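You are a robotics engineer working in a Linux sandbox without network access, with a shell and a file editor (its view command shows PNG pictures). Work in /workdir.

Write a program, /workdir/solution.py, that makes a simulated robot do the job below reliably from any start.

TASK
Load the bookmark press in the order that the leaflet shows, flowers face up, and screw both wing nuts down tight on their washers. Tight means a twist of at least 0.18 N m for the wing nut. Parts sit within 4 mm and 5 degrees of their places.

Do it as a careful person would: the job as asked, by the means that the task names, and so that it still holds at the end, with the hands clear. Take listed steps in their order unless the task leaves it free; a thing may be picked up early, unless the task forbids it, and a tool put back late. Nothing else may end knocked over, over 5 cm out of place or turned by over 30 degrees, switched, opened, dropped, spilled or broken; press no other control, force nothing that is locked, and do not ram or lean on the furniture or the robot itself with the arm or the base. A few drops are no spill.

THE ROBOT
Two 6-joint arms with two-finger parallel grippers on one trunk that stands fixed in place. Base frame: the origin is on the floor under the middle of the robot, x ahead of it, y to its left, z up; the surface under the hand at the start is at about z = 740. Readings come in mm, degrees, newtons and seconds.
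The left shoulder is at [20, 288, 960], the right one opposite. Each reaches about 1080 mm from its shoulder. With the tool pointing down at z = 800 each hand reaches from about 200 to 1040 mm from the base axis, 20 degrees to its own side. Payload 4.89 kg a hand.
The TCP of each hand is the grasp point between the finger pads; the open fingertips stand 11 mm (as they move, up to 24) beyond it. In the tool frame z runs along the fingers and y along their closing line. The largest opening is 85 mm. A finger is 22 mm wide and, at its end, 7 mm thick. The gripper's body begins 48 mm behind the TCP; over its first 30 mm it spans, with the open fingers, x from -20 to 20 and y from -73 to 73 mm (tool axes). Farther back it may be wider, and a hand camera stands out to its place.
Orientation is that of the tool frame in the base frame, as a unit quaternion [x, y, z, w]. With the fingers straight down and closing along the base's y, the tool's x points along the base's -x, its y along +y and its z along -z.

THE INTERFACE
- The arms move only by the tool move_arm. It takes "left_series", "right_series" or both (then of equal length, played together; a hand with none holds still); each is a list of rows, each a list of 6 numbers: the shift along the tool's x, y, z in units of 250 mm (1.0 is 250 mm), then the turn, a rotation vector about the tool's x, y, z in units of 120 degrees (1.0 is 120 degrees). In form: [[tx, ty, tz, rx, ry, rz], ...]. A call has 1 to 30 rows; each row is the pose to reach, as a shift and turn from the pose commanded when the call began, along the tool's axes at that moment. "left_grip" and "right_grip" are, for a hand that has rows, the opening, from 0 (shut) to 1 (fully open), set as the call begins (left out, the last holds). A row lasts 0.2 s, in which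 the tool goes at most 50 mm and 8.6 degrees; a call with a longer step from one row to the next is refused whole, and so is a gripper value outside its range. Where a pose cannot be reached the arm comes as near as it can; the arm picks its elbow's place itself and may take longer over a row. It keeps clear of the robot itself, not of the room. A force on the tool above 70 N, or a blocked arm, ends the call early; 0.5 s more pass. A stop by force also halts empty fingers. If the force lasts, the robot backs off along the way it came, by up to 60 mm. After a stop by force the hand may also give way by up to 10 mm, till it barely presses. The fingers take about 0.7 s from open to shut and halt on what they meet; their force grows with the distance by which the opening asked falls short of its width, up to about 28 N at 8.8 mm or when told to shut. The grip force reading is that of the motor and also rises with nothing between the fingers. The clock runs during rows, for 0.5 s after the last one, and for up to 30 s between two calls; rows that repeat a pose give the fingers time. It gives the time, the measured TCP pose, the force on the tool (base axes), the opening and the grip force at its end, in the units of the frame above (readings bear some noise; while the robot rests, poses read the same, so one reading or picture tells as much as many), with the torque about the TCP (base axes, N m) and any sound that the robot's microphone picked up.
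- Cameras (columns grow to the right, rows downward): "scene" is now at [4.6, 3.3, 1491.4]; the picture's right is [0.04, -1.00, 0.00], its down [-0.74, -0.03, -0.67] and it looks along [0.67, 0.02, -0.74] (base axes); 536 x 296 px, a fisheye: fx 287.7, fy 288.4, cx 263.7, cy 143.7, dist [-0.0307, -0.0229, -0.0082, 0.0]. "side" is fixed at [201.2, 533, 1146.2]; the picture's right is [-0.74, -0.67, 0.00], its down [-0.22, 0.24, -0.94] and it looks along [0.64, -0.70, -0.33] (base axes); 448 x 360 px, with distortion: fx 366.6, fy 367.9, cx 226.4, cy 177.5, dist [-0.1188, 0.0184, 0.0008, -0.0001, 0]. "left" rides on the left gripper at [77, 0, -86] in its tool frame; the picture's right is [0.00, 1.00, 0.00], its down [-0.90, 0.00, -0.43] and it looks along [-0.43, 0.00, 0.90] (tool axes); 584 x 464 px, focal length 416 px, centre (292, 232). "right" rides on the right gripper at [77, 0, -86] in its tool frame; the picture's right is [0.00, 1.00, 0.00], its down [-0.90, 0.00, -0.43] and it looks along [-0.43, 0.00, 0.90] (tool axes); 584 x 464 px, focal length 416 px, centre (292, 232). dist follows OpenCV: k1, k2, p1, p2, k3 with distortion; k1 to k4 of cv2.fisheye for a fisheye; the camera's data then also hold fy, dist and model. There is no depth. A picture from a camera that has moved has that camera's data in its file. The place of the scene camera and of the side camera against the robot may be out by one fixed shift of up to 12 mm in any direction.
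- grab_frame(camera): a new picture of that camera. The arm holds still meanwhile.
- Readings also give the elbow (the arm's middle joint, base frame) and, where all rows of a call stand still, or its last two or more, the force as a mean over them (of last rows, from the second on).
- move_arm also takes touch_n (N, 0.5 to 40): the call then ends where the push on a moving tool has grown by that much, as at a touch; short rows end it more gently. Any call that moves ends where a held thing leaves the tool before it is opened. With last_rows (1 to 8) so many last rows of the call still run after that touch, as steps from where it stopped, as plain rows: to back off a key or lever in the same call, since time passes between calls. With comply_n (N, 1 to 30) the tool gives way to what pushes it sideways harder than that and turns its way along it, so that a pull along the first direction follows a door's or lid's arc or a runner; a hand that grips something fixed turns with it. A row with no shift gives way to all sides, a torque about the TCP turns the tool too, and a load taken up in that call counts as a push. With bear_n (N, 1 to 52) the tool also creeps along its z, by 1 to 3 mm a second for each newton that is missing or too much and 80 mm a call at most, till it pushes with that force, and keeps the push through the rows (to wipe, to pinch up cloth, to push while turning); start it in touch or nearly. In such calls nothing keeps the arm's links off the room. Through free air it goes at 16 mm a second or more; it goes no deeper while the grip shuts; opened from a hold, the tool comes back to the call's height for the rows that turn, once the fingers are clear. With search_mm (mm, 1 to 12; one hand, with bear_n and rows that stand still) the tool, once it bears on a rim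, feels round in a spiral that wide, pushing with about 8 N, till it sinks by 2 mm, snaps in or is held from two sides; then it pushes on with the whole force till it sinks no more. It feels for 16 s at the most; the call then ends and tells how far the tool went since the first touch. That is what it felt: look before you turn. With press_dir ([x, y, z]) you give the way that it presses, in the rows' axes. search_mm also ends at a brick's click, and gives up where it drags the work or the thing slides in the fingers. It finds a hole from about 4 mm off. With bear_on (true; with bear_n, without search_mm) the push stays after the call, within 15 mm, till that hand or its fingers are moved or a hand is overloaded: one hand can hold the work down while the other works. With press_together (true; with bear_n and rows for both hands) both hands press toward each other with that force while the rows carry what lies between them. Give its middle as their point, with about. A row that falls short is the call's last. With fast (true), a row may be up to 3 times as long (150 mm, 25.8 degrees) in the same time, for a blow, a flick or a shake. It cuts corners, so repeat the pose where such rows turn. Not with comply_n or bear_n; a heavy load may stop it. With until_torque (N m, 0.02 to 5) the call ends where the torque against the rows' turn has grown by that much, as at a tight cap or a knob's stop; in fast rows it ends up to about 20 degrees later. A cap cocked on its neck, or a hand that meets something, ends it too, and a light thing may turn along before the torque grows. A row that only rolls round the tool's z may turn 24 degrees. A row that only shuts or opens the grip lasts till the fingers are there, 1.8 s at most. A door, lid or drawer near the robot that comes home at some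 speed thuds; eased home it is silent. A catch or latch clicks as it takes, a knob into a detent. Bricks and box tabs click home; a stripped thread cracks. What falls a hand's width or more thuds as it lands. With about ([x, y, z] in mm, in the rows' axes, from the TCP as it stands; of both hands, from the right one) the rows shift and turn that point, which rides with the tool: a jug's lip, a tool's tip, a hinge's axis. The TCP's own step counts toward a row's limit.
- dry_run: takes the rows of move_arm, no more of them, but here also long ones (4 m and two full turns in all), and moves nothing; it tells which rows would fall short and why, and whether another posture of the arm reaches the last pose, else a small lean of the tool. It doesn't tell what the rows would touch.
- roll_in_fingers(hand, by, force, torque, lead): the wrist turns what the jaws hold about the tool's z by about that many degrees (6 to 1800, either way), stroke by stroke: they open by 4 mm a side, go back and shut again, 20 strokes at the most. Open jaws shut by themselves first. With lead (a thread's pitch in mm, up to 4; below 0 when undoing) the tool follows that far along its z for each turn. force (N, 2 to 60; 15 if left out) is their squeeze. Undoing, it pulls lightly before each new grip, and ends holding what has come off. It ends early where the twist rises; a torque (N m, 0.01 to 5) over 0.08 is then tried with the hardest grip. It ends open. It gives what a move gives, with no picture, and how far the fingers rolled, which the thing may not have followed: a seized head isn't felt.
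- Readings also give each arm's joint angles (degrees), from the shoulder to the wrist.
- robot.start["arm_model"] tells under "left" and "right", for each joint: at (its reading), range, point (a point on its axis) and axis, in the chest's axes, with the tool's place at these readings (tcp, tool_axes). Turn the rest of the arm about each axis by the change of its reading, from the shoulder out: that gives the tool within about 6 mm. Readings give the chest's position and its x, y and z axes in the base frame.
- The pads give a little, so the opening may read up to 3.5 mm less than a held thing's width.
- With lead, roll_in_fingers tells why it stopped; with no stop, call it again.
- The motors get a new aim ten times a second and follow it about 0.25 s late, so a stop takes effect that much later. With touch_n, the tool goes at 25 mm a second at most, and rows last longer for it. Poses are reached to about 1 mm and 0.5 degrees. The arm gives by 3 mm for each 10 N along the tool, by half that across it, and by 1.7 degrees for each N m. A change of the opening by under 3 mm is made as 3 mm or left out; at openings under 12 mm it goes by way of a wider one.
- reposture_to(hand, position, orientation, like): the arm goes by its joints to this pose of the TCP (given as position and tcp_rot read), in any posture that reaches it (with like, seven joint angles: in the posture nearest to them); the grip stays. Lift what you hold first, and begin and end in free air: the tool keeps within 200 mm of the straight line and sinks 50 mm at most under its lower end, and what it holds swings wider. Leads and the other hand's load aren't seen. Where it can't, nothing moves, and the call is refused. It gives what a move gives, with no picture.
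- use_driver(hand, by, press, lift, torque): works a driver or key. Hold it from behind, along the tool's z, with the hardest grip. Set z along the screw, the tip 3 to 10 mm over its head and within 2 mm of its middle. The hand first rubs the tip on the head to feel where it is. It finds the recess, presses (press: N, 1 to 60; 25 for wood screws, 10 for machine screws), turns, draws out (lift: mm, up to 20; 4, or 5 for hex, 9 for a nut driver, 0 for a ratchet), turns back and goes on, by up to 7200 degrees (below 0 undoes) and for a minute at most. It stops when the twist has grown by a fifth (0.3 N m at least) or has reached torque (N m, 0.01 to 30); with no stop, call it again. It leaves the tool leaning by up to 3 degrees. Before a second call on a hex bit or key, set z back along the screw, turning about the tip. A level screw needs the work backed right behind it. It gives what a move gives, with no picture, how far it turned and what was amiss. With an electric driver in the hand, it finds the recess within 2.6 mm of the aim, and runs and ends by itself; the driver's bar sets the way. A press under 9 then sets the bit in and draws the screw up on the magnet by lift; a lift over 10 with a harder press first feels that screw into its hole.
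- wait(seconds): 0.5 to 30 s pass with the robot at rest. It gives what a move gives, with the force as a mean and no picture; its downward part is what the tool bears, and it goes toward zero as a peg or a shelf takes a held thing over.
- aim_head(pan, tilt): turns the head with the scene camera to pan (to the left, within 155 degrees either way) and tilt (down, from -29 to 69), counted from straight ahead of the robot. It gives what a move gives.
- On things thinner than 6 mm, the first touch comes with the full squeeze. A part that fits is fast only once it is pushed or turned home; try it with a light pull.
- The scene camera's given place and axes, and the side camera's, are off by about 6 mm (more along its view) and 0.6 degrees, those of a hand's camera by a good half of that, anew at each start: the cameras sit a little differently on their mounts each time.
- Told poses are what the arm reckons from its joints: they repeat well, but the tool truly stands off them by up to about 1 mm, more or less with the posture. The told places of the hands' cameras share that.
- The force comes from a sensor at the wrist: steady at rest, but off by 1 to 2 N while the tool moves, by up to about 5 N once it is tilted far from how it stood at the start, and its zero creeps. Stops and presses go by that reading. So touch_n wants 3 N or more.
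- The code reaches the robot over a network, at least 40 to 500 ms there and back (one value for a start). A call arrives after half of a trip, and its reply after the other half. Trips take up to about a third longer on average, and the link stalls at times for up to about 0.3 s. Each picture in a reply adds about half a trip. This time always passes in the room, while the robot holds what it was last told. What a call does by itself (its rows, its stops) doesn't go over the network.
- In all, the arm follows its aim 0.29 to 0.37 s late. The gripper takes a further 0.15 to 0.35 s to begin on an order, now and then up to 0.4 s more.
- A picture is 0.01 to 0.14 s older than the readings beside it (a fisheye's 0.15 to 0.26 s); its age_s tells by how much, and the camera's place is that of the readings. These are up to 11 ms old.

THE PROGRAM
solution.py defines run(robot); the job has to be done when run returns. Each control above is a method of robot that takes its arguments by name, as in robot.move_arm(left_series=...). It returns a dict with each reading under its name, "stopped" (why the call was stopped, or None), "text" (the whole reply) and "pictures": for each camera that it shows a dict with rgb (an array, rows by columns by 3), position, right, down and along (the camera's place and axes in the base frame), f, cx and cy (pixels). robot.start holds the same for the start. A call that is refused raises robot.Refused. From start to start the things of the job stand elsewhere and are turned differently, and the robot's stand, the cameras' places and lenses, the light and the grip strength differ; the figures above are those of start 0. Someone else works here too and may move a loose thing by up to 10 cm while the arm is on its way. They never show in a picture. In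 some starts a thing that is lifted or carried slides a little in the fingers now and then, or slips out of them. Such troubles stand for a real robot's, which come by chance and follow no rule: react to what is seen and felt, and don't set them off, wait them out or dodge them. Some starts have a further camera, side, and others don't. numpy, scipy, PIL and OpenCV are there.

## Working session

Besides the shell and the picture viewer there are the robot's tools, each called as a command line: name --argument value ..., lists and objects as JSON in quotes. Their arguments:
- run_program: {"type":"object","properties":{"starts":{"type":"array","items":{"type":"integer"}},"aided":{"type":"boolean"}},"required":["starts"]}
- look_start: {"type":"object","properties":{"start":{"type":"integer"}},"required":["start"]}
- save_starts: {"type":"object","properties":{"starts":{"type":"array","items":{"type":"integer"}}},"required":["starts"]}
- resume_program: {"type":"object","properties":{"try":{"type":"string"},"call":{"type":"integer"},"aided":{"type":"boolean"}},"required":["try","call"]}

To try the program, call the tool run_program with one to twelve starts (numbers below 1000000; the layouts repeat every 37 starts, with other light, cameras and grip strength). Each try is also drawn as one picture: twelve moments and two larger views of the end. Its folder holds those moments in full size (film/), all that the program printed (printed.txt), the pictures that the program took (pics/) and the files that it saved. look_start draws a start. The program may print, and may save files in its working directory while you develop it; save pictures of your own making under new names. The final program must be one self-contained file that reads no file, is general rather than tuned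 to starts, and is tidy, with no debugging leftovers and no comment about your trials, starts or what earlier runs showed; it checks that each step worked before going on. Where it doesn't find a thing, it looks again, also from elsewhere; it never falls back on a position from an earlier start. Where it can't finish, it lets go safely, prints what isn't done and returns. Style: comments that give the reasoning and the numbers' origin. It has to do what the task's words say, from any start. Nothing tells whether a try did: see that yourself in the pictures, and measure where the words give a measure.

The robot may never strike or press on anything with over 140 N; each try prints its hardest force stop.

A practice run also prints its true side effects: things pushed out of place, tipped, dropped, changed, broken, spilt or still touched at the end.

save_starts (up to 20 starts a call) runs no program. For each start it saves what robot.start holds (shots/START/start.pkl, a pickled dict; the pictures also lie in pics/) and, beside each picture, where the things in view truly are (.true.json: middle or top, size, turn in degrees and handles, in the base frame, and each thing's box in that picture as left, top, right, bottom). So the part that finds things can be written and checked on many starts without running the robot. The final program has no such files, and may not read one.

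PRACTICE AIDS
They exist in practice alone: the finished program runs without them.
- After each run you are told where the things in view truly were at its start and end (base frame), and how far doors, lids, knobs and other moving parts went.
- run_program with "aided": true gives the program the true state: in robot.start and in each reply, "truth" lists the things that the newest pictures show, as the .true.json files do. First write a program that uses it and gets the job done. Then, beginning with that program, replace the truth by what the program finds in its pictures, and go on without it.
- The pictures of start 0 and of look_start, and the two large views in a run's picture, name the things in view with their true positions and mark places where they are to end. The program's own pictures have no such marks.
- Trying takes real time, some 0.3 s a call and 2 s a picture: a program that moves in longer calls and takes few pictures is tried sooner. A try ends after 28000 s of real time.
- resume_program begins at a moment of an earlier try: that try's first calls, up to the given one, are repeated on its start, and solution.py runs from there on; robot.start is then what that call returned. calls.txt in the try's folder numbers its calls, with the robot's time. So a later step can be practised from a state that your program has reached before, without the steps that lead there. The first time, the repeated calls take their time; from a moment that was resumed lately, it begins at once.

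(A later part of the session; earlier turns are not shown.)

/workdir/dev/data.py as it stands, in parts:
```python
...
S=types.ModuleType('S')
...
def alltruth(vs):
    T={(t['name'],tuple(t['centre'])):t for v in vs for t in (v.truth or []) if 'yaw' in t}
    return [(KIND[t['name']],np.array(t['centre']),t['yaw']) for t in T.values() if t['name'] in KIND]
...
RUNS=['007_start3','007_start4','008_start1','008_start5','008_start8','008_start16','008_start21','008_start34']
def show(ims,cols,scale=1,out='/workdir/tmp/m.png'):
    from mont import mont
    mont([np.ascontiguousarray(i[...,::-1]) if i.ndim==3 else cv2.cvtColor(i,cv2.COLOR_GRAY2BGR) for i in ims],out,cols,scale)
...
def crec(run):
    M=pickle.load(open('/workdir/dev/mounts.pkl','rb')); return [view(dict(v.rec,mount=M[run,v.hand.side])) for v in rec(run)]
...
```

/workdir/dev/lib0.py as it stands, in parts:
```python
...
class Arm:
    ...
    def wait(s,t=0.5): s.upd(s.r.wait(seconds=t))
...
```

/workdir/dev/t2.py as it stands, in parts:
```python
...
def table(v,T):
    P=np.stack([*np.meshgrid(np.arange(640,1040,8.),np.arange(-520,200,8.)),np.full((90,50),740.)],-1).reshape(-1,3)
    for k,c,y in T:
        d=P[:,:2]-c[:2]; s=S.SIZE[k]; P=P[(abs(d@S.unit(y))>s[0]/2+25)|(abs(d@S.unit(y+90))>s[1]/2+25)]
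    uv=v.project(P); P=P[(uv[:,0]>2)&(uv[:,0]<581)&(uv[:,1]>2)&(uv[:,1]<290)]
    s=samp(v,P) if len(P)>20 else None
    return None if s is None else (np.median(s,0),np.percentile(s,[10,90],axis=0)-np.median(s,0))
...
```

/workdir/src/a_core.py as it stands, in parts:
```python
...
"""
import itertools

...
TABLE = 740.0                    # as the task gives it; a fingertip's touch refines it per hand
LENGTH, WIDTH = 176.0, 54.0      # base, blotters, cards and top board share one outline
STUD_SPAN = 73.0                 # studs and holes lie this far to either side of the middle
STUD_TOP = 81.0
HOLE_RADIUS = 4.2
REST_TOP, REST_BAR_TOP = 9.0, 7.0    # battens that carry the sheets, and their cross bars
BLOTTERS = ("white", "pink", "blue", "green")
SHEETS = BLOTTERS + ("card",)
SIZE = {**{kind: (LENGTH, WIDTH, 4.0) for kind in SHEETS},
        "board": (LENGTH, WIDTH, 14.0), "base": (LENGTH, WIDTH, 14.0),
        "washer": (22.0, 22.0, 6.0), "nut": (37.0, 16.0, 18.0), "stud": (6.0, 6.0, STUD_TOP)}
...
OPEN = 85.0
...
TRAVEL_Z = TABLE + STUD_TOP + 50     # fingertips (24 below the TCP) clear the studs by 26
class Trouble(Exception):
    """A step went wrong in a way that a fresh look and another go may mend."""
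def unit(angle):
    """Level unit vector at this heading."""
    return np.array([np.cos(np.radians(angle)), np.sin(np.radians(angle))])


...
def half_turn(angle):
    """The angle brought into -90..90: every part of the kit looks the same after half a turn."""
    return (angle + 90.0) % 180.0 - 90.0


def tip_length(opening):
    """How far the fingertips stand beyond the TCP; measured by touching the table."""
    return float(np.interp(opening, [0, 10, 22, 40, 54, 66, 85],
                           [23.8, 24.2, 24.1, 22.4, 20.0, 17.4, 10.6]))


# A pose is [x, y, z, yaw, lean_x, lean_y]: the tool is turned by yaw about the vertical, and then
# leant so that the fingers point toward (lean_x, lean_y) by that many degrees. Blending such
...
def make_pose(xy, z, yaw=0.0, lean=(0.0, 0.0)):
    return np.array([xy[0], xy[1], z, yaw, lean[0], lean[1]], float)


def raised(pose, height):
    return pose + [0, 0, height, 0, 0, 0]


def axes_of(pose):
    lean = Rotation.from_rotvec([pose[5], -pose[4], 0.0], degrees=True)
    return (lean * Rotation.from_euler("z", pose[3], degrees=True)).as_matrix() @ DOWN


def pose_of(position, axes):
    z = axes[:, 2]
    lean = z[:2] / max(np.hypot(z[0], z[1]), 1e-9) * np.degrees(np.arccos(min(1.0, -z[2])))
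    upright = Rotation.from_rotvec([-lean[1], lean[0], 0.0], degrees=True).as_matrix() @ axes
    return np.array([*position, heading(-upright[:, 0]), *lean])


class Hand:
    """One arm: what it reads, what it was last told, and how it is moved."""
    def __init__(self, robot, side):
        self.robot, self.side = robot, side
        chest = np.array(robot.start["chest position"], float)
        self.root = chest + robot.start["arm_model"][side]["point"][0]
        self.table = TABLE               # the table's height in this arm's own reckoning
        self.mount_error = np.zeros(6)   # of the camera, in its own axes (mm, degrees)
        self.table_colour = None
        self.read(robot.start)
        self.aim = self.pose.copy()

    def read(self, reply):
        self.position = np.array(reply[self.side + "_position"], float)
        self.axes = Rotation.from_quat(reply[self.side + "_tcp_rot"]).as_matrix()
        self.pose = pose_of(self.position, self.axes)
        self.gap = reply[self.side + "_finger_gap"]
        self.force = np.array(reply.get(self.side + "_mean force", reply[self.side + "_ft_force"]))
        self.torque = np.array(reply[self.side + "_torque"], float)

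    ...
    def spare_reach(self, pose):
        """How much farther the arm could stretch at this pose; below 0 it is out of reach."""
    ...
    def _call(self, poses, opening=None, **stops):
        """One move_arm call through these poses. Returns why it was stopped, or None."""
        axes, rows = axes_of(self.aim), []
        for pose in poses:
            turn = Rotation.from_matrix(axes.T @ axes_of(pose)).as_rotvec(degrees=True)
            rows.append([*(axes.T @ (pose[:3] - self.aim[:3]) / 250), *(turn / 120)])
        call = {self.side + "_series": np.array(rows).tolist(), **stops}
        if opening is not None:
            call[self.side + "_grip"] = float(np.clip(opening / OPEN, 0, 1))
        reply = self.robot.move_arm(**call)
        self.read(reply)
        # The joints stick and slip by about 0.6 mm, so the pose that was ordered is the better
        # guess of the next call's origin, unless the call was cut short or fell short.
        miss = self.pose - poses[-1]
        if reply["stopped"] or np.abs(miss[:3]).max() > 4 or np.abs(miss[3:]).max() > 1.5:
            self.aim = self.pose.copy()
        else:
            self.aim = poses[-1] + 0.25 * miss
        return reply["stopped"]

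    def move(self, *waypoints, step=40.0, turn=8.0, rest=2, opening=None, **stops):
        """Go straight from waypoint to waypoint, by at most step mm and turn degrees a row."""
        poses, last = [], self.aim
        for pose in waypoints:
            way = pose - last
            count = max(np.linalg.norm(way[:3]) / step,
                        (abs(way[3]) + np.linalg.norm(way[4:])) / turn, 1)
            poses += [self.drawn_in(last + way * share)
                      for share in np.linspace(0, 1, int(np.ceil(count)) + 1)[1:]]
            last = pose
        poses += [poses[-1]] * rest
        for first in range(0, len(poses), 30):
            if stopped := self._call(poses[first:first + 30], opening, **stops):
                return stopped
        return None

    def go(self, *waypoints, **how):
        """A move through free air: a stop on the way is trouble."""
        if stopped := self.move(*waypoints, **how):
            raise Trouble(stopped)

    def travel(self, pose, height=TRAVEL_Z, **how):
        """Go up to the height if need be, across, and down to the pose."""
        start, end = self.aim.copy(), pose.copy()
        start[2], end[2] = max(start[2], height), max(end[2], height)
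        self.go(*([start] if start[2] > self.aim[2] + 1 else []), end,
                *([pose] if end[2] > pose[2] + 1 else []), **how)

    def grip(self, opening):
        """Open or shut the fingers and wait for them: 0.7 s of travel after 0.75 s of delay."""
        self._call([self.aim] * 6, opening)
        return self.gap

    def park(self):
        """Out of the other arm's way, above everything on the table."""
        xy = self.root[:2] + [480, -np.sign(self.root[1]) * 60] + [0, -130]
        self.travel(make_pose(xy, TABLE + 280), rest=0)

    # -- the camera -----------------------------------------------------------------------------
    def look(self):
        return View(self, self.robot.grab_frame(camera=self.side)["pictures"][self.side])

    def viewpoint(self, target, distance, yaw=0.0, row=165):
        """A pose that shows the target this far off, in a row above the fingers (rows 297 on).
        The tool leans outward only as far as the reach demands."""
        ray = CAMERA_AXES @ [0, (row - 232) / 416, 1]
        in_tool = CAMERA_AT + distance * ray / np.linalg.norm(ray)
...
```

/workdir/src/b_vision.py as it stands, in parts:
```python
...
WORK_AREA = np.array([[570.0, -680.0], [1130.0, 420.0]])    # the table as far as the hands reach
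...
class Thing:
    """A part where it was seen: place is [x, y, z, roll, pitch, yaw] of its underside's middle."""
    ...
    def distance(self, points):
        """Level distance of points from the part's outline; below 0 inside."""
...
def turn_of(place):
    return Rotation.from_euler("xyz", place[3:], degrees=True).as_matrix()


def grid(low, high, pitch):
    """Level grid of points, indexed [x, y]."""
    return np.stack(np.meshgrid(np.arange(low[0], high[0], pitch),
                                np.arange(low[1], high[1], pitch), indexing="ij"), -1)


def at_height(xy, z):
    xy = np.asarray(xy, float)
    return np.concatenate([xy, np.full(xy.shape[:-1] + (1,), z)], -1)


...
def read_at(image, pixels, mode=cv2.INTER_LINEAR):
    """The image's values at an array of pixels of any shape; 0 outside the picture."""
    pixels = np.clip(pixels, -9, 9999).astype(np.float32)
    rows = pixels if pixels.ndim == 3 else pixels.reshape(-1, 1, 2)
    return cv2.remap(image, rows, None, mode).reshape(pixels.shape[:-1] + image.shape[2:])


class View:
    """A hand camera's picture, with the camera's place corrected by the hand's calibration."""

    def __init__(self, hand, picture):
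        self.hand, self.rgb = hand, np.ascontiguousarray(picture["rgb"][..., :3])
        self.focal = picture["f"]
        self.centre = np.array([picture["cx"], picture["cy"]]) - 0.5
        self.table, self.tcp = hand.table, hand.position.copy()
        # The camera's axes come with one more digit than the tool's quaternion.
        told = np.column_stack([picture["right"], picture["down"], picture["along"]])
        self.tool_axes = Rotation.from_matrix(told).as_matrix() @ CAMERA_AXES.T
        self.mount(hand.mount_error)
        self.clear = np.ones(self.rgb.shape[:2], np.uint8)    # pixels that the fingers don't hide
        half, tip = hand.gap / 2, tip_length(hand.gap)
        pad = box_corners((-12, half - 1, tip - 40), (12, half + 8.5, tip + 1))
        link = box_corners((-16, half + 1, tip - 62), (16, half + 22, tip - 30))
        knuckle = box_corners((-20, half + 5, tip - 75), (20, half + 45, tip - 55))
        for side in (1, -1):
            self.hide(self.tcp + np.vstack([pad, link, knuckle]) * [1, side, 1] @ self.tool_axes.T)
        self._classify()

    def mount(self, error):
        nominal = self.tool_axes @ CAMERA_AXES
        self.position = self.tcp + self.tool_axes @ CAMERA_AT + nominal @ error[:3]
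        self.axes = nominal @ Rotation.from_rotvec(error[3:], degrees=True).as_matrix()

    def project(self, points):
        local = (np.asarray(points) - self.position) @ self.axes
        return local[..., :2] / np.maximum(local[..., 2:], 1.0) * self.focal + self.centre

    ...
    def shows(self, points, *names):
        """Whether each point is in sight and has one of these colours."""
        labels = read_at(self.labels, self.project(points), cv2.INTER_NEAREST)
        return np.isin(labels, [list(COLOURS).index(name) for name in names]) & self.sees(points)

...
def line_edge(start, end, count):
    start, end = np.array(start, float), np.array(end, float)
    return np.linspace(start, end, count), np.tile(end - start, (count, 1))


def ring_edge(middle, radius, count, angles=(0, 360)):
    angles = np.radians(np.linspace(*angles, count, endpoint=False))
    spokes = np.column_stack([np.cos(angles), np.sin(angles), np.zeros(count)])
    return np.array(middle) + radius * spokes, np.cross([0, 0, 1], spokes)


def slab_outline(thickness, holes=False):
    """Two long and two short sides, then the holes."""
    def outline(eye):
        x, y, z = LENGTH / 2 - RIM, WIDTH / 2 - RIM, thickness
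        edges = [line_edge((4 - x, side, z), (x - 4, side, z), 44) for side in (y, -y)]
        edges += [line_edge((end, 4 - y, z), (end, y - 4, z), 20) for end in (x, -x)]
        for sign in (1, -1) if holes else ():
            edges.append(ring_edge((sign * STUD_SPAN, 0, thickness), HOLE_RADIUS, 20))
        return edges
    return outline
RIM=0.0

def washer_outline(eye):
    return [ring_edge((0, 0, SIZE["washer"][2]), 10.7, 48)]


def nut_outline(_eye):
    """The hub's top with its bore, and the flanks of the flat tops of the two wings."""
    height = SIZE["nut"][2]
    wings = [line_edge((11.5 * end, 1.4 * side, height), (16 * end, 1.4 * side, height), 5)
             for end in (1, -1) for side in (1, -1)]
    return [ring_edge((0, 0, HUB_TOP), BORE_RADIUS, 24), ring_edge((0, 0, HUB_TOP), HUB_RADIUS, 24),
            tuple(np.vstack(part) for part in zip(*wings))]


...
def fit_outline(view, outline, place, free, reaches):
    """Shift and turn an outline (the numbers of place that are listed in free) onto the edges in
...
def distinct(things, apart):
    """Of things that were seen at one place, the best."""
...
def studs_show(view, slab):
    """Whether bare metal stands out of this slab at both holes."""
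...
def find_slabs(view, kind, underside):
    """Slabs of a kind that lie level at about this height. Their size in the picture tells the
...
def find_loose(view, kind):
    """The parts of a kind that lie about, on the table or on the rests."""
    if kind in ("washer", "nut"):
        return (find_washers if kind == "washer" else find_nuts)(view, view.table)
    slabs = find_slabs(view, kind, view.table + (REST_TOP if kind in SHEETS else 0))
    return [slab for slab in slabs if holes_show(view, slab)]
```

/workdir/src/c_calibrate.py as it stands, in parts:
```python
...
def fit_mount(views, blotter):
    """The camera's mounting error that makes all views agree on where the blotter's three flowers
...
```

```bash
cd /workdir; python - <<'E'
s=open('/workdir/src/b_vision.py').read()
old=s[s.index("def slab_outline"):s.index("def nut_outline")]
new='''def slab_outline(thickness, holes=False):
    """Two long and two short sides, then the holes. A side that faces the eye ends at its lower
    edge."""
    def outline(eye):
        x, y = LENGTH / 2, WIDTH / 2
        edges = []
        for sign in (1, -1):
            z = 0 if sign * eye[1] > y else thickness
            edges.append(line_edge((4 - x, sign * y, z), (x - 4, sign * y, z), 44))
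        for sign in (1, -1):
            z = 0 if sign * eye[0] > x else thickness
            edges.append(line_edge((sign * x, 4 - y, z), (sign * x, y - 4, z), 20))
        for sign in (1, -1) if holes else ():
            edges.append(ring_edge((sign * STUD_SPAN, 0, thickness), HOLE_RADIUS, 20))
        return edges
    return outline


def washer_outline(_eye):
    """The rim of the top face, which is rounded off by 0.3 mm; the side is too dark to tell."""
    return [ring_edge((0, 0, SIZE["washer"][2]), SIZE["washer"][0] / 2 - 0.3, 48)]


'''
s=s.replace(old,new)
open('/workdir/src/b_vision.py','w').write(s)

s=open('/workdir/src/a_core.py').read()
s=s.replace('''# A pose is [x''','''def skin(opening):
    """Points on the gripper and its camera, in tool axes. The task's text gives the fingers' and
    the body's measures; the links between them and the camera's case are estimates."""
    half, tip = opening / 2, tip_length(opening)
    # Cross sections from the tips back: z, half the width in x, inner and outer y.
    sections = np.array([[tip, 11, half, half + 7], [tip - 33, 11, half, half + 8],
                         [tip - 49, 14, half, half + 31], [-48, 20, 0, half + 31],
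                         [-70, 20, 0, max(62, half + 31)], [-90, 38, 0, 66], [-150, 45, 0, 45]])
    points = [(x, y, z) for x in np.linspace(50, 100, 11) for y in np.linspace(-22, 22, 9)
              for z in (-74, -95)]
    for z in np.arange(tip, -150, -5.0):
        wide, inner, outer = (np.interp(-z, -sections[:, 0], sections[:, k]) for k in (1, 2, 3))
        points += [(x, side * y, z) for x in np.linspace(-wide, wide, 7)
                   for y in np.linspace(inner, outer, 8) for side in (1, -1)]
    return np.array(points)


# A pose is [x''')
s=s.replace("def skin(opening):","@functools.cache\ndef skin(opening):").replace("import itertools","import functools\nimport itertools")
s=s.replace('''        self.table_colour = None
''','''        self.table_colour = None
        self.held, self.hold = None, None    # the part in the fingers, and its pose in tool axes
        self.parked = False
''')
old=s[s.index("    def grip(self"):s.index("    # -- the camera")]
new='''    def settle(self, pose, within=0.3):
        """Go to a pose nearby, and make up for what the sticking joints leave undone."""
        order = pose.copy()
        for _ in range(5):
            self.go(order, step=10, rest=3)
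            miss = pose - self.pose
            # A turn of 0.2 degrees moves a sheet's holes by a quarter of a millimetre.
            if np.linalg.norm(miss[:2]) < within and abs(miss[3]) < 0.7 * within:
                break
            order += 0.7 * miss

    def feel(self, pose, step=2.0, force=3.0):
        """Creep to a pose. Returns whether something was touched on the way."""
        return self.move(pose, step=step, touch_n=force) is not None

    def grip(self, opening):
        """Open or shut the fingers and wait for them: 0.7 s of travel after 0.75 s of delay."""
        self._call([self.aim] * 6, opening)
        return self.gap

    def park(self):
        """Out of the other arm's way, above everything on the table."""
        if not self.parked:
            xy = self.root[:2] + [480, -np.sign(self.root[1]) * 60] + [0, -130]
            self.travel(make_pose(xy, TABLE + 280), rest=0)
            self.parked = True

    # -- what it holds --------------------------------------------------------------------------
    def take(self, thing):
        """Note that this part is in the fingers, just where it is now."""
        self.held = thing.kind
        self.hold = self.axes.T @ (thing.place[:3] - self.position), self.axes.T @ turn_of(thing.place)

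    def load(self):
        """The held part where it should be now."""
        angles = Rotation.from_matrix(self.axes @ self.hold[1]).as_euler("xyz", degrees=True)
        return Thing(self.held, [*(self.position + self.axes @ self.hold[0]), *angles])

    def pose_for(self, xy, z, yaw):
        """The pose that has the held part level, its underside's middle at this place."""
        axes = turn_of([0, 0, 0, 0, 0, yaw]) @ self.hold[1].T
        return pose_of(np.array([*xy, z]) - axes @ self.hold[0], axes)

'''
s=s.replace(old,new)
s=s.replace('''        reply = self.robot.move_arm(**call)
        self.read(reply)
''','''        reply = self.robot.move_arm(**call)
        self.read(reply)
        self.parked = False
''')
open('/workdir/src/a_core.py','w').write(s)
E
cat > src/d_bench.py <<'E'


# ---------------------------------------------------------------------------------------------
# What is known of the table
# ---------------------------------------------------------------------------------------------
class Press(Thing):
    """The base, with what has been put on it so far."""

    def __init__(self):
        super().__init__("base", np.zeros(6))
        self.layers = ["base"]
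        self.fittings = {1: [], -1: []}    # washer and nut on the stud at either end

    top = property(lambda self: self.z + sum(SIZE[kind][2] for kind in self.layers))

    def stud(self, end):
        return Thing("stud", [*(self.xy + end * STUD_SPAN * unit(self.yaw)), self.z, 0, 0, 0])

    def seen_at(self, slab, table):
        """Take over a sighting of the top layer, so that the two ends keep their names."""
        self.place = np.array([*slab.xy, table, 0, 0, self.yaw + half_turn(slab.yaw - self.yaw)])

    def find_in(self, view, layers=None):
        """The top layer, if the view shows it with the studs through it."""
        *lower, kind = layers or self.layers
        underside = view.table + sum(SIZE[layer][2] for layer in lower)
        return next((slab for slab in find_slabs(view, kind, underside)
                     if abs(slab.z - underside) < 10 and studs_show(view, slab)), None)


class Bench:
    """The loose parts, the press, and where the table is bare."""
    PITCH = 3.0

    def __init__(self):
        self.loose, self.press = [], Press()
        self.cells = grid(*WORK_AREA, self.PITCH)
        self.bare = np.zeros(self.cells.shape[:2], bool)

    def map_table(self, views):
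        bare = np.any([view.shows(at_height(self.cells, view.table), "table", "shade")
                       for view in views], 0)
        # The floor can have the table's colour, but the table's wooden rim parts the two.
        patches = ndimage.label(ndimage.binary_opening(bare, iterations=2))[0]
        self.bare = patches == np.bincount(patches[patches > 0]).argmax()

    def room(self, without=()):
        """For each cell, how far off the nearest thing is, if these parts were gone."""
        bare = self.bare.copy()
        for thing in without:
            # A part's top and its shadow lie up to 15 mm beside its outline in the views.
            bare |= thing.distance(self.cells) < 15
        for thing in self.loose + [self.press]:
            if thing not in without:
                bare &= thing.distance(self.cells) > 0
        return ndimage.distance_transform_edt(np.pad(bare, 1))[1:-1, 1:-1] * self.PITCH

    def at_cells(self, values, xy):
        return read_at(values.astype(np.float32), ((xy - WORK_AREA[0]) / self.PITCH)[..., ::-1])

    def take_stock(self, views):
        """Find everything anew. Returns whether the press was seen."""
        self.map_table(views)
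        tops = [(top, view.table) for view in views if (top := self.press.find_in(view))]
        if tops:
            self.press.seen_at(*max(tops, key=lambda sighting: sighting[0].quality))
        self.loose = []
        for kind in SHEETS + ("board", "washer", "nut"):
            things = [thing for view in views for thing in find_loose(view, kind)]
            apart = 12 if kind in ("washer", "nut") else 45
            self.loose += [thing for thing in distinct(things, apart)
                           if not tops or self.press.distance(thing.xy) > 0]
        return bool(tops)

    def all(self, *kinds):
        return [thing for thing in self.loose if thing.kind in kinds]

    def clearance(self, pose, opening, without=()):
        """How near the gripper comes to any part but these."""
        points = pose[:3] + skin(opening) @ axes_of(pose).T
        points = points[points[:, 2] < TRAVEL_Z + 20]
        things = [thing for thing in self.loose if thing not in without]
        if self.press not in without:
            things += [self.press, self.press.stud(1), self.press.stud(-1)]
        near = [thing for thing in things if thing.distance(pose[:2]) < 200]
        return min([thing.clearance(points) for thing in near], default=100.0)
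E
cd dev; cat > t9.py <<'E'
from data import *
ims=[]
for r in RUNS[2:]:
    vs=[v for v in crec(r) if v.name=='survey']; B=S.Bench(); ok=B.take_stock(vs); T=alltruth(crec(r))
    print(r,ok,B.press.place[[0,1,5]],len(B.loose),[(t.kind,round(min(np.linalg.norm(t.xy-u[1][:2]) for u in T if u[0]==t.kind),1)) for t in B.loose])
    ims.append(np.clip(B.room()*3,0,255).astype(np.uint8)[::-1,::-1]+B.bare[::-1,::-1].astype(np.uint8)*0)
show(ims,3,1.3)
E
python t9.py
```

```text
008_start1 True [ 802.29 -131.33  -82.66] 13 [('white', np.float64(0.4)), ('pink', np.float64(1.1)), ('blue', np.float64(0.5)), ('green', np.float64(0.3)), ('card', np.float64(1.1)), ('card', np.float64(0.5)), ('card', np.float64(1.8)), ('card', np.float64(1.0)), ('board', np.float64(1.3)), ('washer', np.float64(1.1)), ('washer', np.float64(1.1)), ('nut', np.float64(0.4)), ('nut', np.float64(0.8))]
008_start5 True [833.7  -96.88 -74.43] 13 [('white', np.float64(0.5)), ('pink', np.float64(0.1)), ('blue', np.float64(0.9)), ('green', np.float64(0.3)), ('card', np.float64(0.5)), ('card', np.float64(0.3)), ('card', np.float64(0.8)), ('card', np.float64(1.1)), ('board', np.float64(0.6)), ('washer', np.float64(0.3)), ('washer', np.float64(0.4)), ('nut', np.float64(0.3)), ('nut', np.float64(0.6))]
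008_start8 True [ 847.73 -142.24  -83.63] 13 [('white', np.float64(0.8)), ('pink', np.float64(0.8)), ('blue', np.float64(0.6)), ('green', np.float64(0.8)), ('card', np.float64(0.5)), ('card', np.float64(0.8)), ('card', np.float64(0.7)), ('card', np.float64(0.7)), ('board', np.float64(0.7)), ('washer', np.float64(1.9)), ('washer', np.float64(0.2)), ('nut', np.float64(0.7)), ('nut', np.float64(0.7))]
008_start16 True [ 789.1  -101.1   -87.87] 13 [('white', np.float64(0.2)), ('pink', np.float64(0.5)), ('blue', np.float64(1.1)), ('green', np.float64(1.0)), ('card', np.float64(0.2)), ('card', np.float64(0.5)), ('card', np.float64(0.6)), ('card', np.float64(1.2)), ('board', np.float64(1.4)), ('washer', np.float64(1.8)), ('washer', np.float64(0.2)), ('nut', np.float64(0.8)), ('nut', np.float64(1.0))]
008_start21 True [840.13 -93.72 -85.87] 13 [('white', np.float64(0.3)), ('pink', np.float64(0.6)), ('blue', np.float64(0.5)), ('green', np.float64(0.2)), ('card', np.float64(0.5)), ('card', np.float64(0.8)), ('card', np.float64(0.5)), ('card', np.float64(0.2)), ('board', np.float64(0.7)), ('washer', np.float64(0.8)), ('washer', np.float64(1.5)), ('nut', np.float64(0.1)), ('nut', np.float64(0.3))]
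008_start34 True [750.77 -80.3    7.65] 13 [('white', np.float64(0.6)), ('pink', np.float64(0.5)), ('blue', np.float64(1.1)), ('green', np.float64(0.4)), ('card', np.float64(0.9)), ('card', np.float64(0.1)), ('card', np.float64(0.1)), ('card', np.float64(0.3)), ('board', np.float64(0.8)), ('washer', np.float64(1.3)), ('washer', np.float64(0.7)), ('nut', np.float64(0.6)), ('nut', np.float64(1.0))]
```

View /workdir/tmp/m.png

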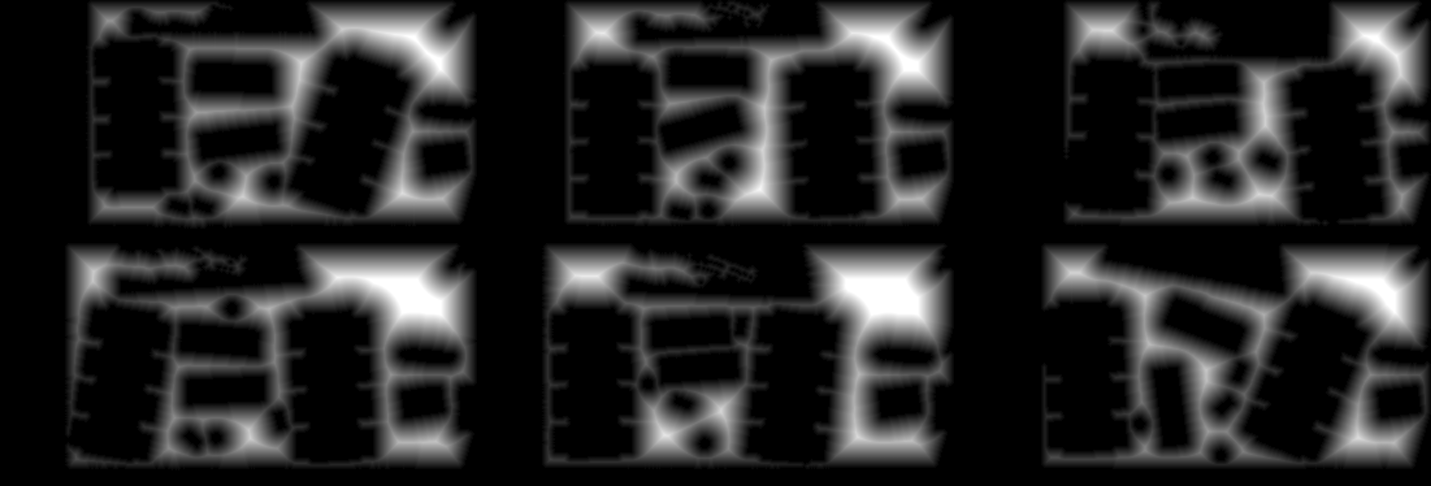

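```bash
cd /workdir
python - <<'E'
s=open('/workdir/src/a_core.py').read()
s=s.replace('''                      for share in np.linspace(0, 1, int(np.ceil(count)) + 1)[1:]]
            last = pose
        poses += [poses[-1]] * rest
''','''                      for share in np.linspace(0, 1, int(np.ceil(count)) + 1)[1:]]
            poses.append(poses[-1])    # or the arm cuts the corner
            last = pose
        poses += [poses[-1]] * rest
''').replace("step=40.0, turn=8.0, rest=2,","step=40.0, turn=8.0, rest=1,").replace("self.go(order, step=10, rest=3)","self.go(order, step=10, rest=2)").replace("def feel(self, pose, step=2.0, force=3.0)","def feel(self, pose, step=2.0, force=3.5)")
open('/workdir/src/a_core.py','w').write(s)
E
cat > src/e_job.py <<'E'


# ---------------------------------------------------------------------------------------------
# The job
# ---------------------------------------------------------------------------------------------
SMALL = ("washer", "nut")
GRIP_WIDTH = {**{kind: WIDTH for kind in SIZE}, "washer": 22.0, "nut": 15.5}


def tool_yaws(yaw):
    """The one or two tool yaws along this line that the last joints reach, the smaller first."""
    yaws = half_turn(yaw) + np.array([0, 180, -180])
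    return yaws[np.abs(yaws) <= 140]


class Job:
    def __init__(self, robot):
        self.hands = [Hand(robot, "left"), Hand(robot, "right")]
        self.bench = Bench()
        self.press = self.bench.press

    def use(self, hand):
        for other in self.hands:
            if other is not hand:
                other.park()
        return hand

    # -- getting to know the table ----------------------------------------------------------------
    def look_around(self, hand, yaw=0.0):
        """Four views of this hand's side of the table, from 380 mm: about a pixel a millimetre."""
        self.use(hand)
        ys = (150, -60) if hand.side == "left" else (-430, -170)
        views = []
        for x, y in ((720, ys[0]), (930, ys[0]), (930, ys[1]), (720, ys[1])):
            hand.travel(hand.viewpoint(np.array([x, y, hand.table]), 380, yaw), rest=2, opening=OPEN)
            views.append(hand.look())
        return views

    def touch_table(self, hand, views):
        """Feel the table's height with shut fingers, on the roomiest bare spot in easy reach."""
        self.bench.map_table(views)
        room = self.bench.room()
        reach = np.linalg.norm(self.bench.cells - hand.root[:2], axis=-1)
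        spot = self.bench.cells[np.unravel_index((room * (reach < 880)).argmax(), room.shape)]
        pose = make_pose(spot, hand.table + tip_length(0))
        hand.travel(raised(pose, 15), opening=0)
        if not hand.feel(raised(pose, -15)):
            raise Trouble("the table wasn't felt")
        hand.table = hand.position[2] - tip_length(0)
        hand.go(raised(pose, 60), rest=0)

    def calibrate(self, hand, views):
        """Find how the camera really sits on the hand, from six views of one blotter's flowers."""
        blotters = [thing for view in views for kind in BLOTTERS for thing in find_loose(view, kind)]
        blotter = min(blotters, key=lambda thing: np.linalg.norm(thing.xy - hand.root[:2]))
        blotter.place[2] = hand.table + REST_TOP
        across, views = half_turn(blotter.yaw + 90), []
        # Turns about the tool tell where the camera is, changes of height how it is tilted, and
        # level shifts how it is turned.
        for yaw, height, ahead, aside in ((0, 85, 20, 0), (0, 160, 20, 70), (0, 160, -70, -70),
                                          (-90, 85, 0, 0), (90, 85, 0, 0), (120, 120, 20, 0)):
            yaw += across
            xy = blotter.xy + ahead * unit(yaw) + aside * unit(yaw + 90)
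            hand.travel(make_pose(xy, hand.table + height, yaw), rest=2, opening=OPEN)
            views.append(hand.look())
        error, misfit = fit_mount(views, blotter)
        print("cal", hand.side, hand.table, error, misfit)
        if misfit > 0.5:
            raise Trouble("the camera's views don't agree")
        hand.mount_error = error

    def begin(self):
        views = []
        for hand in self.hands:
            first = self.look_around(hand)
            self.touch_table(hand, first)
            self.calibrate(hand, first)
            views += [view.anew() for view in first]
        if not self.bench.take_stock(views):
            raise Trouble("the press wasn't seen")

    # -- close looks ------------------------------------------------------------------------------
    def look_at(self, hand, thing, yaw):
        """Measure a loose part's place from nearby, just before it is touched."""
        distance, row = (200, 110) if thing.kind in SMALL else (230, 200)
        hand.travel(hand.viewpoint(np.array([*thing.xy, thing.top]), distance, yaw, row), rest=2)
        view = hand.look()
        found = [seen for seen in find_loose(view, thing.kind)
                 if np.linalg.norm(seen.xy - thing.xy) < 20]
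        if not found:
            raise Trouble(f"the {thing.kind} isn't where it was")
        thing.place = found[0].place
        if thing.kind not in SMALL:
            supports = hand.table + np.array([0, REST_TOP, REST_TOP + 4])
            thing.place[2] = supports[np.abs(supports - thing.z - 0.7).argmin()]

    def look_at_press(self, hand, yaw):
        self.use(hand)
        press = self.press
        hand.travel(hand.viewpoint(np.array([*press.xy, press.top]), 240, yaw, 200), rest=2,
                    opening=OPEN)
        view = hand.look()
        top = press.find_in(view)
        if top is None:
            raise Trouble("the press isn't where it was")
        press.seen_at(top, hand.table)
        print("press", press.layers[-1], top.place, top.top - press.top)
        return view

    # -- gripping ---------------------------------------------------------------------------------
    def grip_pose(self, hand, thing, yaw):
        """The pose and the opening for an upright grip of a part by its middle."""
        width = GRIP_WIDTH[thing.kind]
        if thing.kind in SMALL:
            tips = thing.z + 1.2
        elif thing.kind not in SHEETS:
            tips = thing.z + 4
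        elif abs(thing.z - hand.table - REST_TOP) < 1:
            tips = hand.table + REST_BAR_TOP + 0.5
        else:
            tips = thing.z + 0.5
        return make_pose(thing.xy, tips + tip_length(width), yaw), width + 12

    def pick(self, hand, thing, yaw):
        self.use(hand)
        self.look_at(hand, thing, yaw)
        if thing.kind != "washer":
            yaw += half_turn(thing.yaw - yaw)
        pose, opening = self.grip_pose(hand, thing, yaw)
        hand.travel(raised(pose, 22), opening=opening, rest=3)
        hand.feel(pose, step=4)
        hand.settle(pose, 0.5)
        gap = hand.grip(0)
        print("pick", thing.kind, thing.place, "miss", hand.pose - pose, "gap", gap, hand.force)
        if not -4 < gap - GRIP_WIDTH[thing.kind] < 2.5:
            raise Trouble(f"the {thing.kind} wasn't gripped")
        # The pads have centred it and turned it into line.
        thing.place[:2] -= unit(yaw + 90) * (unit(yaw + 90) @ (thing.xy - hand.position[:2]))
        thing.place[5] = hand.pose[3]
        hand.take(thing)
        self.bench.loose.remove(thing)
        hand.go(raised(pose, 20), step=10, rest=0)

    def check_hold(self, hand, view):
        """Measure how the held part lies in the fingers."""
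        thing = hand.load()
        if thing.kind == "washer":
            place, seen, found = fit_outline(view, washer_outline, thing.place, (0, 1, 2), (6, 3, 2))
        elif thing.kind == "nut":
            place, seen, found = fit_outline(view, nut_outline, thing.place, (0, 1, 2, 5), (4, 3, 2))
        else:
            place, seen, found = fit_outline(view, slab_outline(SIZE[thing.kind][2], True),
                                             thing.place, (0, 1, 2, 4, 5), (8, 4, 2))
        print("hold", thing.kind, hand.axes.T @ (place - thing.place)[:3], (place - thing.place)[3:], seen, found)
        return place

    def load_layer(self, hand, thing):
        press = self.press
        yaw = tool_yaws(thing.yaw)[0]
        at = min(tool_yaws(press.yaw), key=lambda other: abs(other - yaw))
        self.look_at_press(hand, at)
        at += half_turn(press.yaw - at)
        self.pick(hand, thing, yaw)
        stud_top = hand.table + STUD_TOP
        pose = hand.pose_for(press.xy, stud_top + 5, at)
        hand.travel(pose)
        hand.settle(pose)
        self.check_hold(hand, hand.look("hover"))
        touched = hand.feel(hand.pose_for(press.xy, stud_top - 8, at))
        print("in", touched, hand.pose - pose, hand.force, hand.torque)
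        touched = hand.feel(hand.pose_for(press.xy, press.top + (3.5 if thing.kind in SHEETS else 0), at), step=5)
        print("down", touched, hand.pose - pose, hand.force, hand.torque)
        hand.look("down")
        hand.grip(WIDTH + 14)
        hand.held = None
        press.layers.append(thing.kind)
        hand.travel(hand.aim)
E
python - <<'E'
s=open('/workdir/src/b_vision.py').read()
s=s.replace('''    def __init__(self, hand, picture):
        self.hand, self.rgb = hand, np.ascontiguousarray(picture["rgb"][..., :3])
''','''    def __init__(self, hand, picture):
        self.hand, self.rgb = hand, np.ascontiguousarray(picture["rgb"][..., :3])
''')
s=s.replace('''    def project(self, points):''','''    def anew(self):
        """The same view, with what has been learnt since about the camera and the table."""
        self.table = self.hand.table
        self.mount(self.hand.mount_error)
        return self

    def project(self, points):''')
open('/workdir/src/b_vision.py','w').write(s)
E
cat > dev/rec.py <<'E'


# ---- development only: record every view ----
import pickle as _pk, inspect, traceback
REC=[]
np.set_printoptions(precision=2,suppress=True,linewidth=200)
def _look(self,name=''):
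    g=self.robot.grab_frame(camera=self.side); v=View(self,g['pictures'][self.side])
    REC.append(dict(name=name or inspect.stack()[1].function,side=self.side,tcp=self.position.copy(),gap=self.gap,table=self.table,mount=self.mount_error.copy(),colour=self.table_colour,pic=g['pictures'][self.side],truth=g.get('truth'),
       load=(self.held,self.load().place) if self.held else None, press=(JOB[0].press.place.copy(),list(JOB[0].press.layers)) if JOB else None))
    return v
Hand.look=_look
JOB=[]
_ji=Job.__init__
def _init(self,robot): _ji(self,robot); JOB[:]=[self]
Job.__init__=_init
def save_rec(): _pk.dump(REC,open('rec.pkl','wb'))
def state(job):
    return dict(hands=[{k:getattr(h,k) for k in('table','mount_error','table_colour','held','hold','parked','aim')} for h in job.hands],
        loose=[(t.kind,t.place.copy(),t.quality) for t in job.bench.loose],bare=job.bench.bare.copy(),press=(job.press.place.copy(),list(job.press.layers),{k:list(v) for k,v in job.press.fittings.items()}))
def checkpoint(job,name):
    r=job.hands[0].robot.wait(seconds=0.5); print('CHECKPOINT',name,r['time_s']); _pk.dump(state(job),open(f'state_{name}.pkl','wb'))
def restore(robot,st):
    job=Job(robot)
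    for h,d in zip(job.hands,st['hands']): h.__dict__.update(d)
    job.bench.loose=[Thing(*t) for t in st['loose']]; job.bench.bare=st['bare']; job.press.place,job.press.layers,job.press.fittings=st['press']
    return job
E
cat > dev/mk.sh <<'E'
#!/bin/bash
# mk.sh exp.py [state.pkl] -> solution.py for development
cd /workdir; cat src/*.py dev/rec.py > solution.py
if [ -n "$2" ]; then python - "$2" >> solution.py <<'P'
import sys,base64,zlib
print("import base64,zlib\nSTATE=_pk.loads(zlib.decompress(base64.b64decode(%r)))"%base64.b64encode(zlib.compress(open(sys.argv[1],'rb').read())))
P
fi
cat $1 >> solution.py; python -c "import ast;ast.parse(open('/workdir/solution.py').read())"
E
chmod +x dev/mk.sh
cat > dev/e1.py <<'E'
def run(robot):
    job=Job(robot); L,R=job.hands
    try:
        job.begin(); checkpoint(job,'begun')
        print([(t.kind,t.xy) for t in job.bench.loose])
        for n in range(6):
            c=[t for t in job.bench.all(*SHEETS) if R.spare_reach(make_pose(t.xy,870))>0]
            if c: job.load_layer(R,min(c,key=lambda t:np.linalg.norm(t.xy-R.root[:2])))
        for t in job.bench.all('board'):
            if R.spare_reach(make_pose(t.xy,870))>0: job.load_layer(R,t)
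        job.look_at_press(R,tool_yaws(job.press.yaw)[0]); checkpoint(job,'stacked')
    except Exception: traceback.print_exc(file=__import__('sys').stdout)
    save_rec()
E
dev/mk.sh dev/e1.py
```

```text
(no output)
```

run_program --starts '[6,25]' --aided true

```text
start 6: the program ran to its end; ended at 410 s after 204 calls; force stops 0; side effects: none; picture: runs/009_start6/film.png
truly, at the start (base frame, mm): press base middle [827.0, -91.0, 781.0], turned 88.0 degrees; white blotter middle [855.0, 117.0, 751.0], turned -88.0 degrees; cover card middle [940.0, 118.0, 751.0], turned -90.0 degrees; pink blotter middle [684.0, -412.0, 751.0], turned -82.0 degrees; cover card middle [768.0, -398.0, 751.0], turned -80.0 degrees; blue blotter middle [852.0, -385.0, 751.0], turned -80.0 degrees; cover card middle [935.0, -371.0, 751.0], turned -82.0 degrees; green blotter middle [685.0, 114.0, 751.0], turned -90.0 degrees; cover card middle [770.0, 115.0, 751.0], turned -88.0 degrees; top board middle [913.0, -164.0, 747.0], turned -85.0 degrees; thick washer middle [675.0, -170.0, 743.0], turned -80.0 degrees; thick washer middle [759.0, -221.0, 743.0], turned -15.0 degrees; wing nut middle [752.0, -74.0, 749.0], turned -22.0 degrees; wing nut middle [690.0, -266.0, 749.0], turned -47.0 degrees; batten rest middle [815.0, -391.0, 744.0], turned -81.0 degrees; viola seed tin middle [758.0, -600.0, 748.0], turned -82.0 degrees
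truly, at the end (base frame, mm): press base middle [827.0, -91.0, 781.0], turned 88.0 degrees; white blotter middle [855.0, 117.0, 751.0], turned -88.0 degrees; cover card middle [940.0, 118.0, 751.0], turned -90.0 degrees; pink blotter middle [827.0, -91.0, 758.0], turned -92.0 degrees; cover card middle [827.0, -91.0, 762.0], turned -92.0 degrees; blue blotter middle [826.0, -91.0, 766.0], turned -92.0 degrees; cover card middle [827.0, -91.0, 773.0], turned -92.0 degrees; green blotter middle [826.0, -91.0, 770.0], turned -92.0 degrees; cover card middle [827.0, -91.0, 777.0], turned -92.0 degrees; top board middle [828.0, -91.0, 786.0], turned -92.0 degrees; thick washer middle [675.0, -170.0, 743.0], turned -80.0 degrees; thick washer middle [759.0, -221.0, 743.0], turned -15.0 degrees; wing nut middle [752.0, -74.0, 749.0], turned -22.0 degrees; wing nut middle [690.0, -266.0, 749.0], turned -47.0 degrees; batten rest middle [817.0, 116.0, 744.0], turned -89.0 degrees; leaflet middle [1116.0, -252.0, 873.0], turned -88.0 degrees
9.6     0.      0.    -79.63] miss [-0.15 -0.11  0.7  -0.07  0.04  0.41] gap 54.0 [ 0.14 -0.49 -0.21]
hold blue [ 0.26 -0.08  0.52] [ 0.   -0.05 -0.01] [0.66 0.66 0.   0.   0.   1.  ] [1.   1.   0.   0.   0.   0.75]
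in False [ -0.11   0.09 -12.8    0.19  -0.12   0.09] [ 0.04 -0.67  0.08] [0.1  0.02 0.01]
down False [ -0.61  -0.31 -60.4    0.19  -0.12   0.09] [-0.14 -0.3   0.04] [ 0.05 -0.07  0.  ]
press blue [826.37 -90.8  764.21   0.     0.   -92.19] 1.606332382099822
pick green [684.7  114.96 749.6    0.     0.   -90.26] miss [ 0.2  -0.06  0.    0.1   0.08  0.08] gap 54.0 [ 0.04 -0.39  0.08]
hold green [ 0.43 -0.06  0.59] [ 0.   -0.03 -0.04] [0.64 0.64 0.   0.   0.   1.  ] [1.  1.  0.  0.  0.  0.6]
in False [ -0.07   0.36 -13.3    0.08   0.08  -0.08] [-0.03 -0.47  0.06] [0.06 0.   0.01]
down False [ -0.07   0.26 -56.4    0.08   0.08  -0.08] [ 0.15 -0.65  0.11] [0.06 0.04 0.01]
press green [826.91 -90.77 768.18   0.     0.   -92.11] 1.5771345228791915
pick card [ 935.8  -370.62  749.6     0.      0.    -81.62] miss [ 0.3   0.02 -0.8   0.13  0.07  0.09] gap 54.0 [ 0.13 -0.89  0.23]
hold card [ 0.39 -0.06  0.46] [ 0.   -0.14  0.08] [0.64 0.64 0.   0.   0.   1.  ] [1.   0.96 0.   0.   0.   0.7 ]
in False [ -0.01   0.19 -12.8    0.16   0.15  -0.16] [-0.12 -0.58  0.12] [ 0.08  0.   -0.01]
down False [  0.09   0.09 -51.8    0.16   0.15  -0.16] [ 0.   -0.61  0.71] [0.1  0.11 0.01]
press card [827.22 -90.48 771.7    0.     0.   -92.08] 1.0973012759086487
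pick card [769.92 115.63 749.6    0.     0.   -88.3 ] miss [ 0.18 -0.33 -0.1  -0.24  0.16  0.  ] gap 54.0 [-0.48 -0.38  0.03]
hold card [-0.95 -0.01  0.6 ] [0.   0.06 0.13] [0.64 0.66 0.   0.   0.   1.  ] [1.   0.93 0.   0.   0.   0.35]
in False [  0.3   -0.19 -13.     0.3    0.     0.01] [-0.01 -0.56 -0.03] [ 0.09 -0.05  0.01]
down False [  0.3   -0.09 -48.2   -0.19   0.     0.  ] [ 0.   -0.87  0.3 ] [ 0.14 -0.02  0.  ]
press card [828.03 -90.9  776.     0.     0.   -92.03] 1.3958379069542843
pick board [ 912.96 -164.14  740.6     0.      0.    -85.48] miss [ 0.04  0.24  0.   -0.06 -0.17  0.16] gap 54.0 [-0.29 -0.8   0.3 ]
hold board [ 0.03 -0.13  0.46] [ 0.   -0.1   0.05] [0.59 0.59 0.   0.   0.   1.  ] [1.   1.   0.   0.   0.   0.85]
in False [  0.27   0.17 -13.4    0.09   0.15  -0.01] [ 0.21 -0.69 -0.92] [0.14 0.03 0.01]
down True [  0.17   0.17 -46.4    0.09   0.07   0.07] [-0.14 -0.45  0.13] [0.06 0.01 0.01]
press board [828.27 -90.31 779.62   0.     0.   -91.94] 1.0175237503063954
CHECKPOINT stacked 409.9

start 25: the program ran to its end; ended at 425 s after 196 calls; force stops 0; side effects: none; picture: runs/009_start25/film.png
truly, at the start (base frame, mm): press base middle [838.0, -199.0, 781.0], turned -93.0 degrees; white blotter middle [843.0, 55.0, 751.0], turned -89.0 degrees; cover card middle [928.0, 55.0, 751.0], turned -91.0 degrees; pink blotter middle [676.0, -432.0, 751.0], turned -96.0 degrees; cover card middle [761.0, -440.0, 751.0], turned -94.0 degrees; blue blotter middle [846.0, -448.0, 751.0], turned -94.0 degrees; cover card middle [930.0, -456.0, 751.0], turned -96.0 degrees; green blotter middle [673.0, 55.0, 751.0], turned -91.0 degrees; cover card middle [758.0, 55.0, 751.0], turned -89.0 degrees; top board middle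 [922.0, -190.0, 747.0], turned -94.0 degrees; thick washer middle [718.0, -167.0, 743.0], turned 69.0 degrees; thick washer middle [734.0, -211.0, 743.0], turned 152.0 degrees; wing nut middle [731.0, -295.0, 749.0], turned -150.0 degrees; wing nut middle [647.0, -184.0, 749.0], turned -118.0 degrees; viola seed tin middle [758.0, -650.0, 748.0], turned -82.0 degrees; batten rest middle [808.0, -445.0, 744.0], turned -95.0 degrees
truly, at the end (base frame, mm): press base middle [839.0, -200.0, 781.0], turned -93.0 degrees; white blotter middle [843.0, 55.0, 751.0], turned -89.0 degrees; cover card middle [928.0, 55.0, 751.0], turned -91.0 degrees; pink blotter middle [839.0, -199.0, 758.0], turned -94.0 degrees; cover card middle [840.0, -200.0, 762.0], turned -94.0 degrees; blue blotter middle [839.0, -201.0, 770.0], turned -94.0 degrees; cover card middle [839.0, -201.0, 777.0], turned -94.0 degrees; green blotter middle [839.0, -200.0, 766.0], turned -94.0 degrees; cover card middle [840.0, -201.0, 773.0], turned -94.0 degrees; top board middle [840.0, -201.0, 786.0], turned -94.0 degrees; thick washer middle [718.0, -167.0, 743.0], turned 69.0 degrees; thick washer middle [734.0, -211.0, 743.0], turned 152.0 degrees; wing nut middle [731.0, -295.0, 749.0], turned -150.0 degrees; wing nut middle [647.0, -184.0, 749.0], turned -118.0 degrees; leaflet middle [1115.0, -208.0, 873.0], turned -95.0 degrees; batten rest middle [808.0, -445.0, 744.0], turned -95.0 degrees
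93] miss [ 0.25  0.28 -0.3  -0.21  0.    0.16] gap 54.0 [-0.24 -0.19  0.48]
hold green [ 0.3  -0.03 -0.07] [ 0.   -0.01  0.04] [0.59 0.57 0.   0.   0.   1.  ] [1.   1.   0.   0.   0.   0.65]
in False [ -0.48  -0.47 -12.7   -0.22   0.08   0.08] [-0.11 -0.32  0.34] [ 0.03 -0.04  0.02]
down True [ -0.18  -0.17 -60.1   -0.22   0.08   0.08] [-0.47 -0.33  0.68] [ 0.02 -0.1   0.01]
press green [ 839.54 -200.82  765.59    0.      0.     86.41] 2.5854547490293953
pick blue [ 846.7  -448.84  750.      0.      0.     85.67] miss [ 0.3  -0.16  0.    0.2   0.    0.  ] gap 54.0 [-0.17 -0.18  0.7 ]
hold blue [-0.26 -0.01 -0.27] [ 0.    0.09 -0.04] [0.57 0.57 0.   0.   0.   1.  ] [1.   1.   0.   0.   0.   0.45]
in True [-0.13 -0.14 -5.1  -0.13  0.08 -0.08] [-0.4 -0.6  0.5] [ 0.09 -0.02  0.03]
down False [  0.07  -0.24 -56.    -0.13   0.08  -0.08] [-0.25 -0.16  0.26] [ 0.   -0.05  0.02]
press blue [ 839.69 -200.37  769.79    0.      0.     86.6 ] 2.787180070654813
pick card [759.08  55.32 750.     0.     0.   -88.96] miss [ 0.42 -0.22  0.3  -0.07 -0.    0.16] gap 54.0 [ 0.01 -0.26  0.99]
hold card [-0.2   0.07  0.07] [0.   0.21 0.07] [0.59 0.61 0.   0.   0.   1.  ] [1.  1.  0.  0.  0.  0.7]
in False [  0.13  -0.01 -13.2    0.08  -0.09  -0.08] [-0.07 -0.39  0.69] [ 0.05 -0.01  0.03]
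down False [  0.13  -0.01 -52.5    0.08  -0.01   0.  ] [ 0.   -0.39  0.55] [ 0.06 -0.03  0.01]
press card [ 840.13 -200.92  773.05    0.      0.     86.6 ] 2.0463059020818264
pick card [ 931.44 -456.98  750.      0.      0.     83.64] miss [-0.34 -0.02  0.2   0.03  0.08 -0.09] gap 54.0 [-0.11 -0.51  0.88]
hold card [-0.72 -0.09 -0.22] [ 0.    0.26 -0.09] [0.57 0.57 0.   0.   0.   1.  ] [1.   1.   0.   0.   0.   0.45]
in False [ -0.12   0.48 -12.5   -0.17  -0.16   0.16] [ 0.24 -0.48  0.76] [0.06 0.06 0.02]
down False [ -0.12  -0.22 -48.8   -0.17  -0.16   0.16] [ 0.26 -0.46  0.69] [0.05 0.06 0.02]
press card [ 840.25 -201.03  777.3     0.      0.     86.48] 2.3036572266671556
pick board [ 922.6  -189.85  741.      0.      0.     85.91] miss [-0.   -0.15 -0.1  -0.04  0.08 -0.08] gap 54.0 [-0.16 -0.61  1.01]
hold board [-0.01 -0.03 -0.01] [ 0.    0.33 -0.24] [0.55 0.52 0.   0.   0.   1.  ] [1.   1.   0.   0.   0.   0.75]
in True [ 0.06  0.08 -6.1  -0.05  0.24 -0.09] [-0.2 -0.7 -1. ] [ 0.09 -0.04 -0.01]
down True [ -0.14   0.18 -46.2   -0.13  -0.24   0.09] [ 0.17 -0.7   1.57] [ 0.11 -0.02  0.02]
press board [ 840.54 -201.47  780.75    0.      0.     86.22] 1.7540483571325467
CHECKPOINT stacked 424.5
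```

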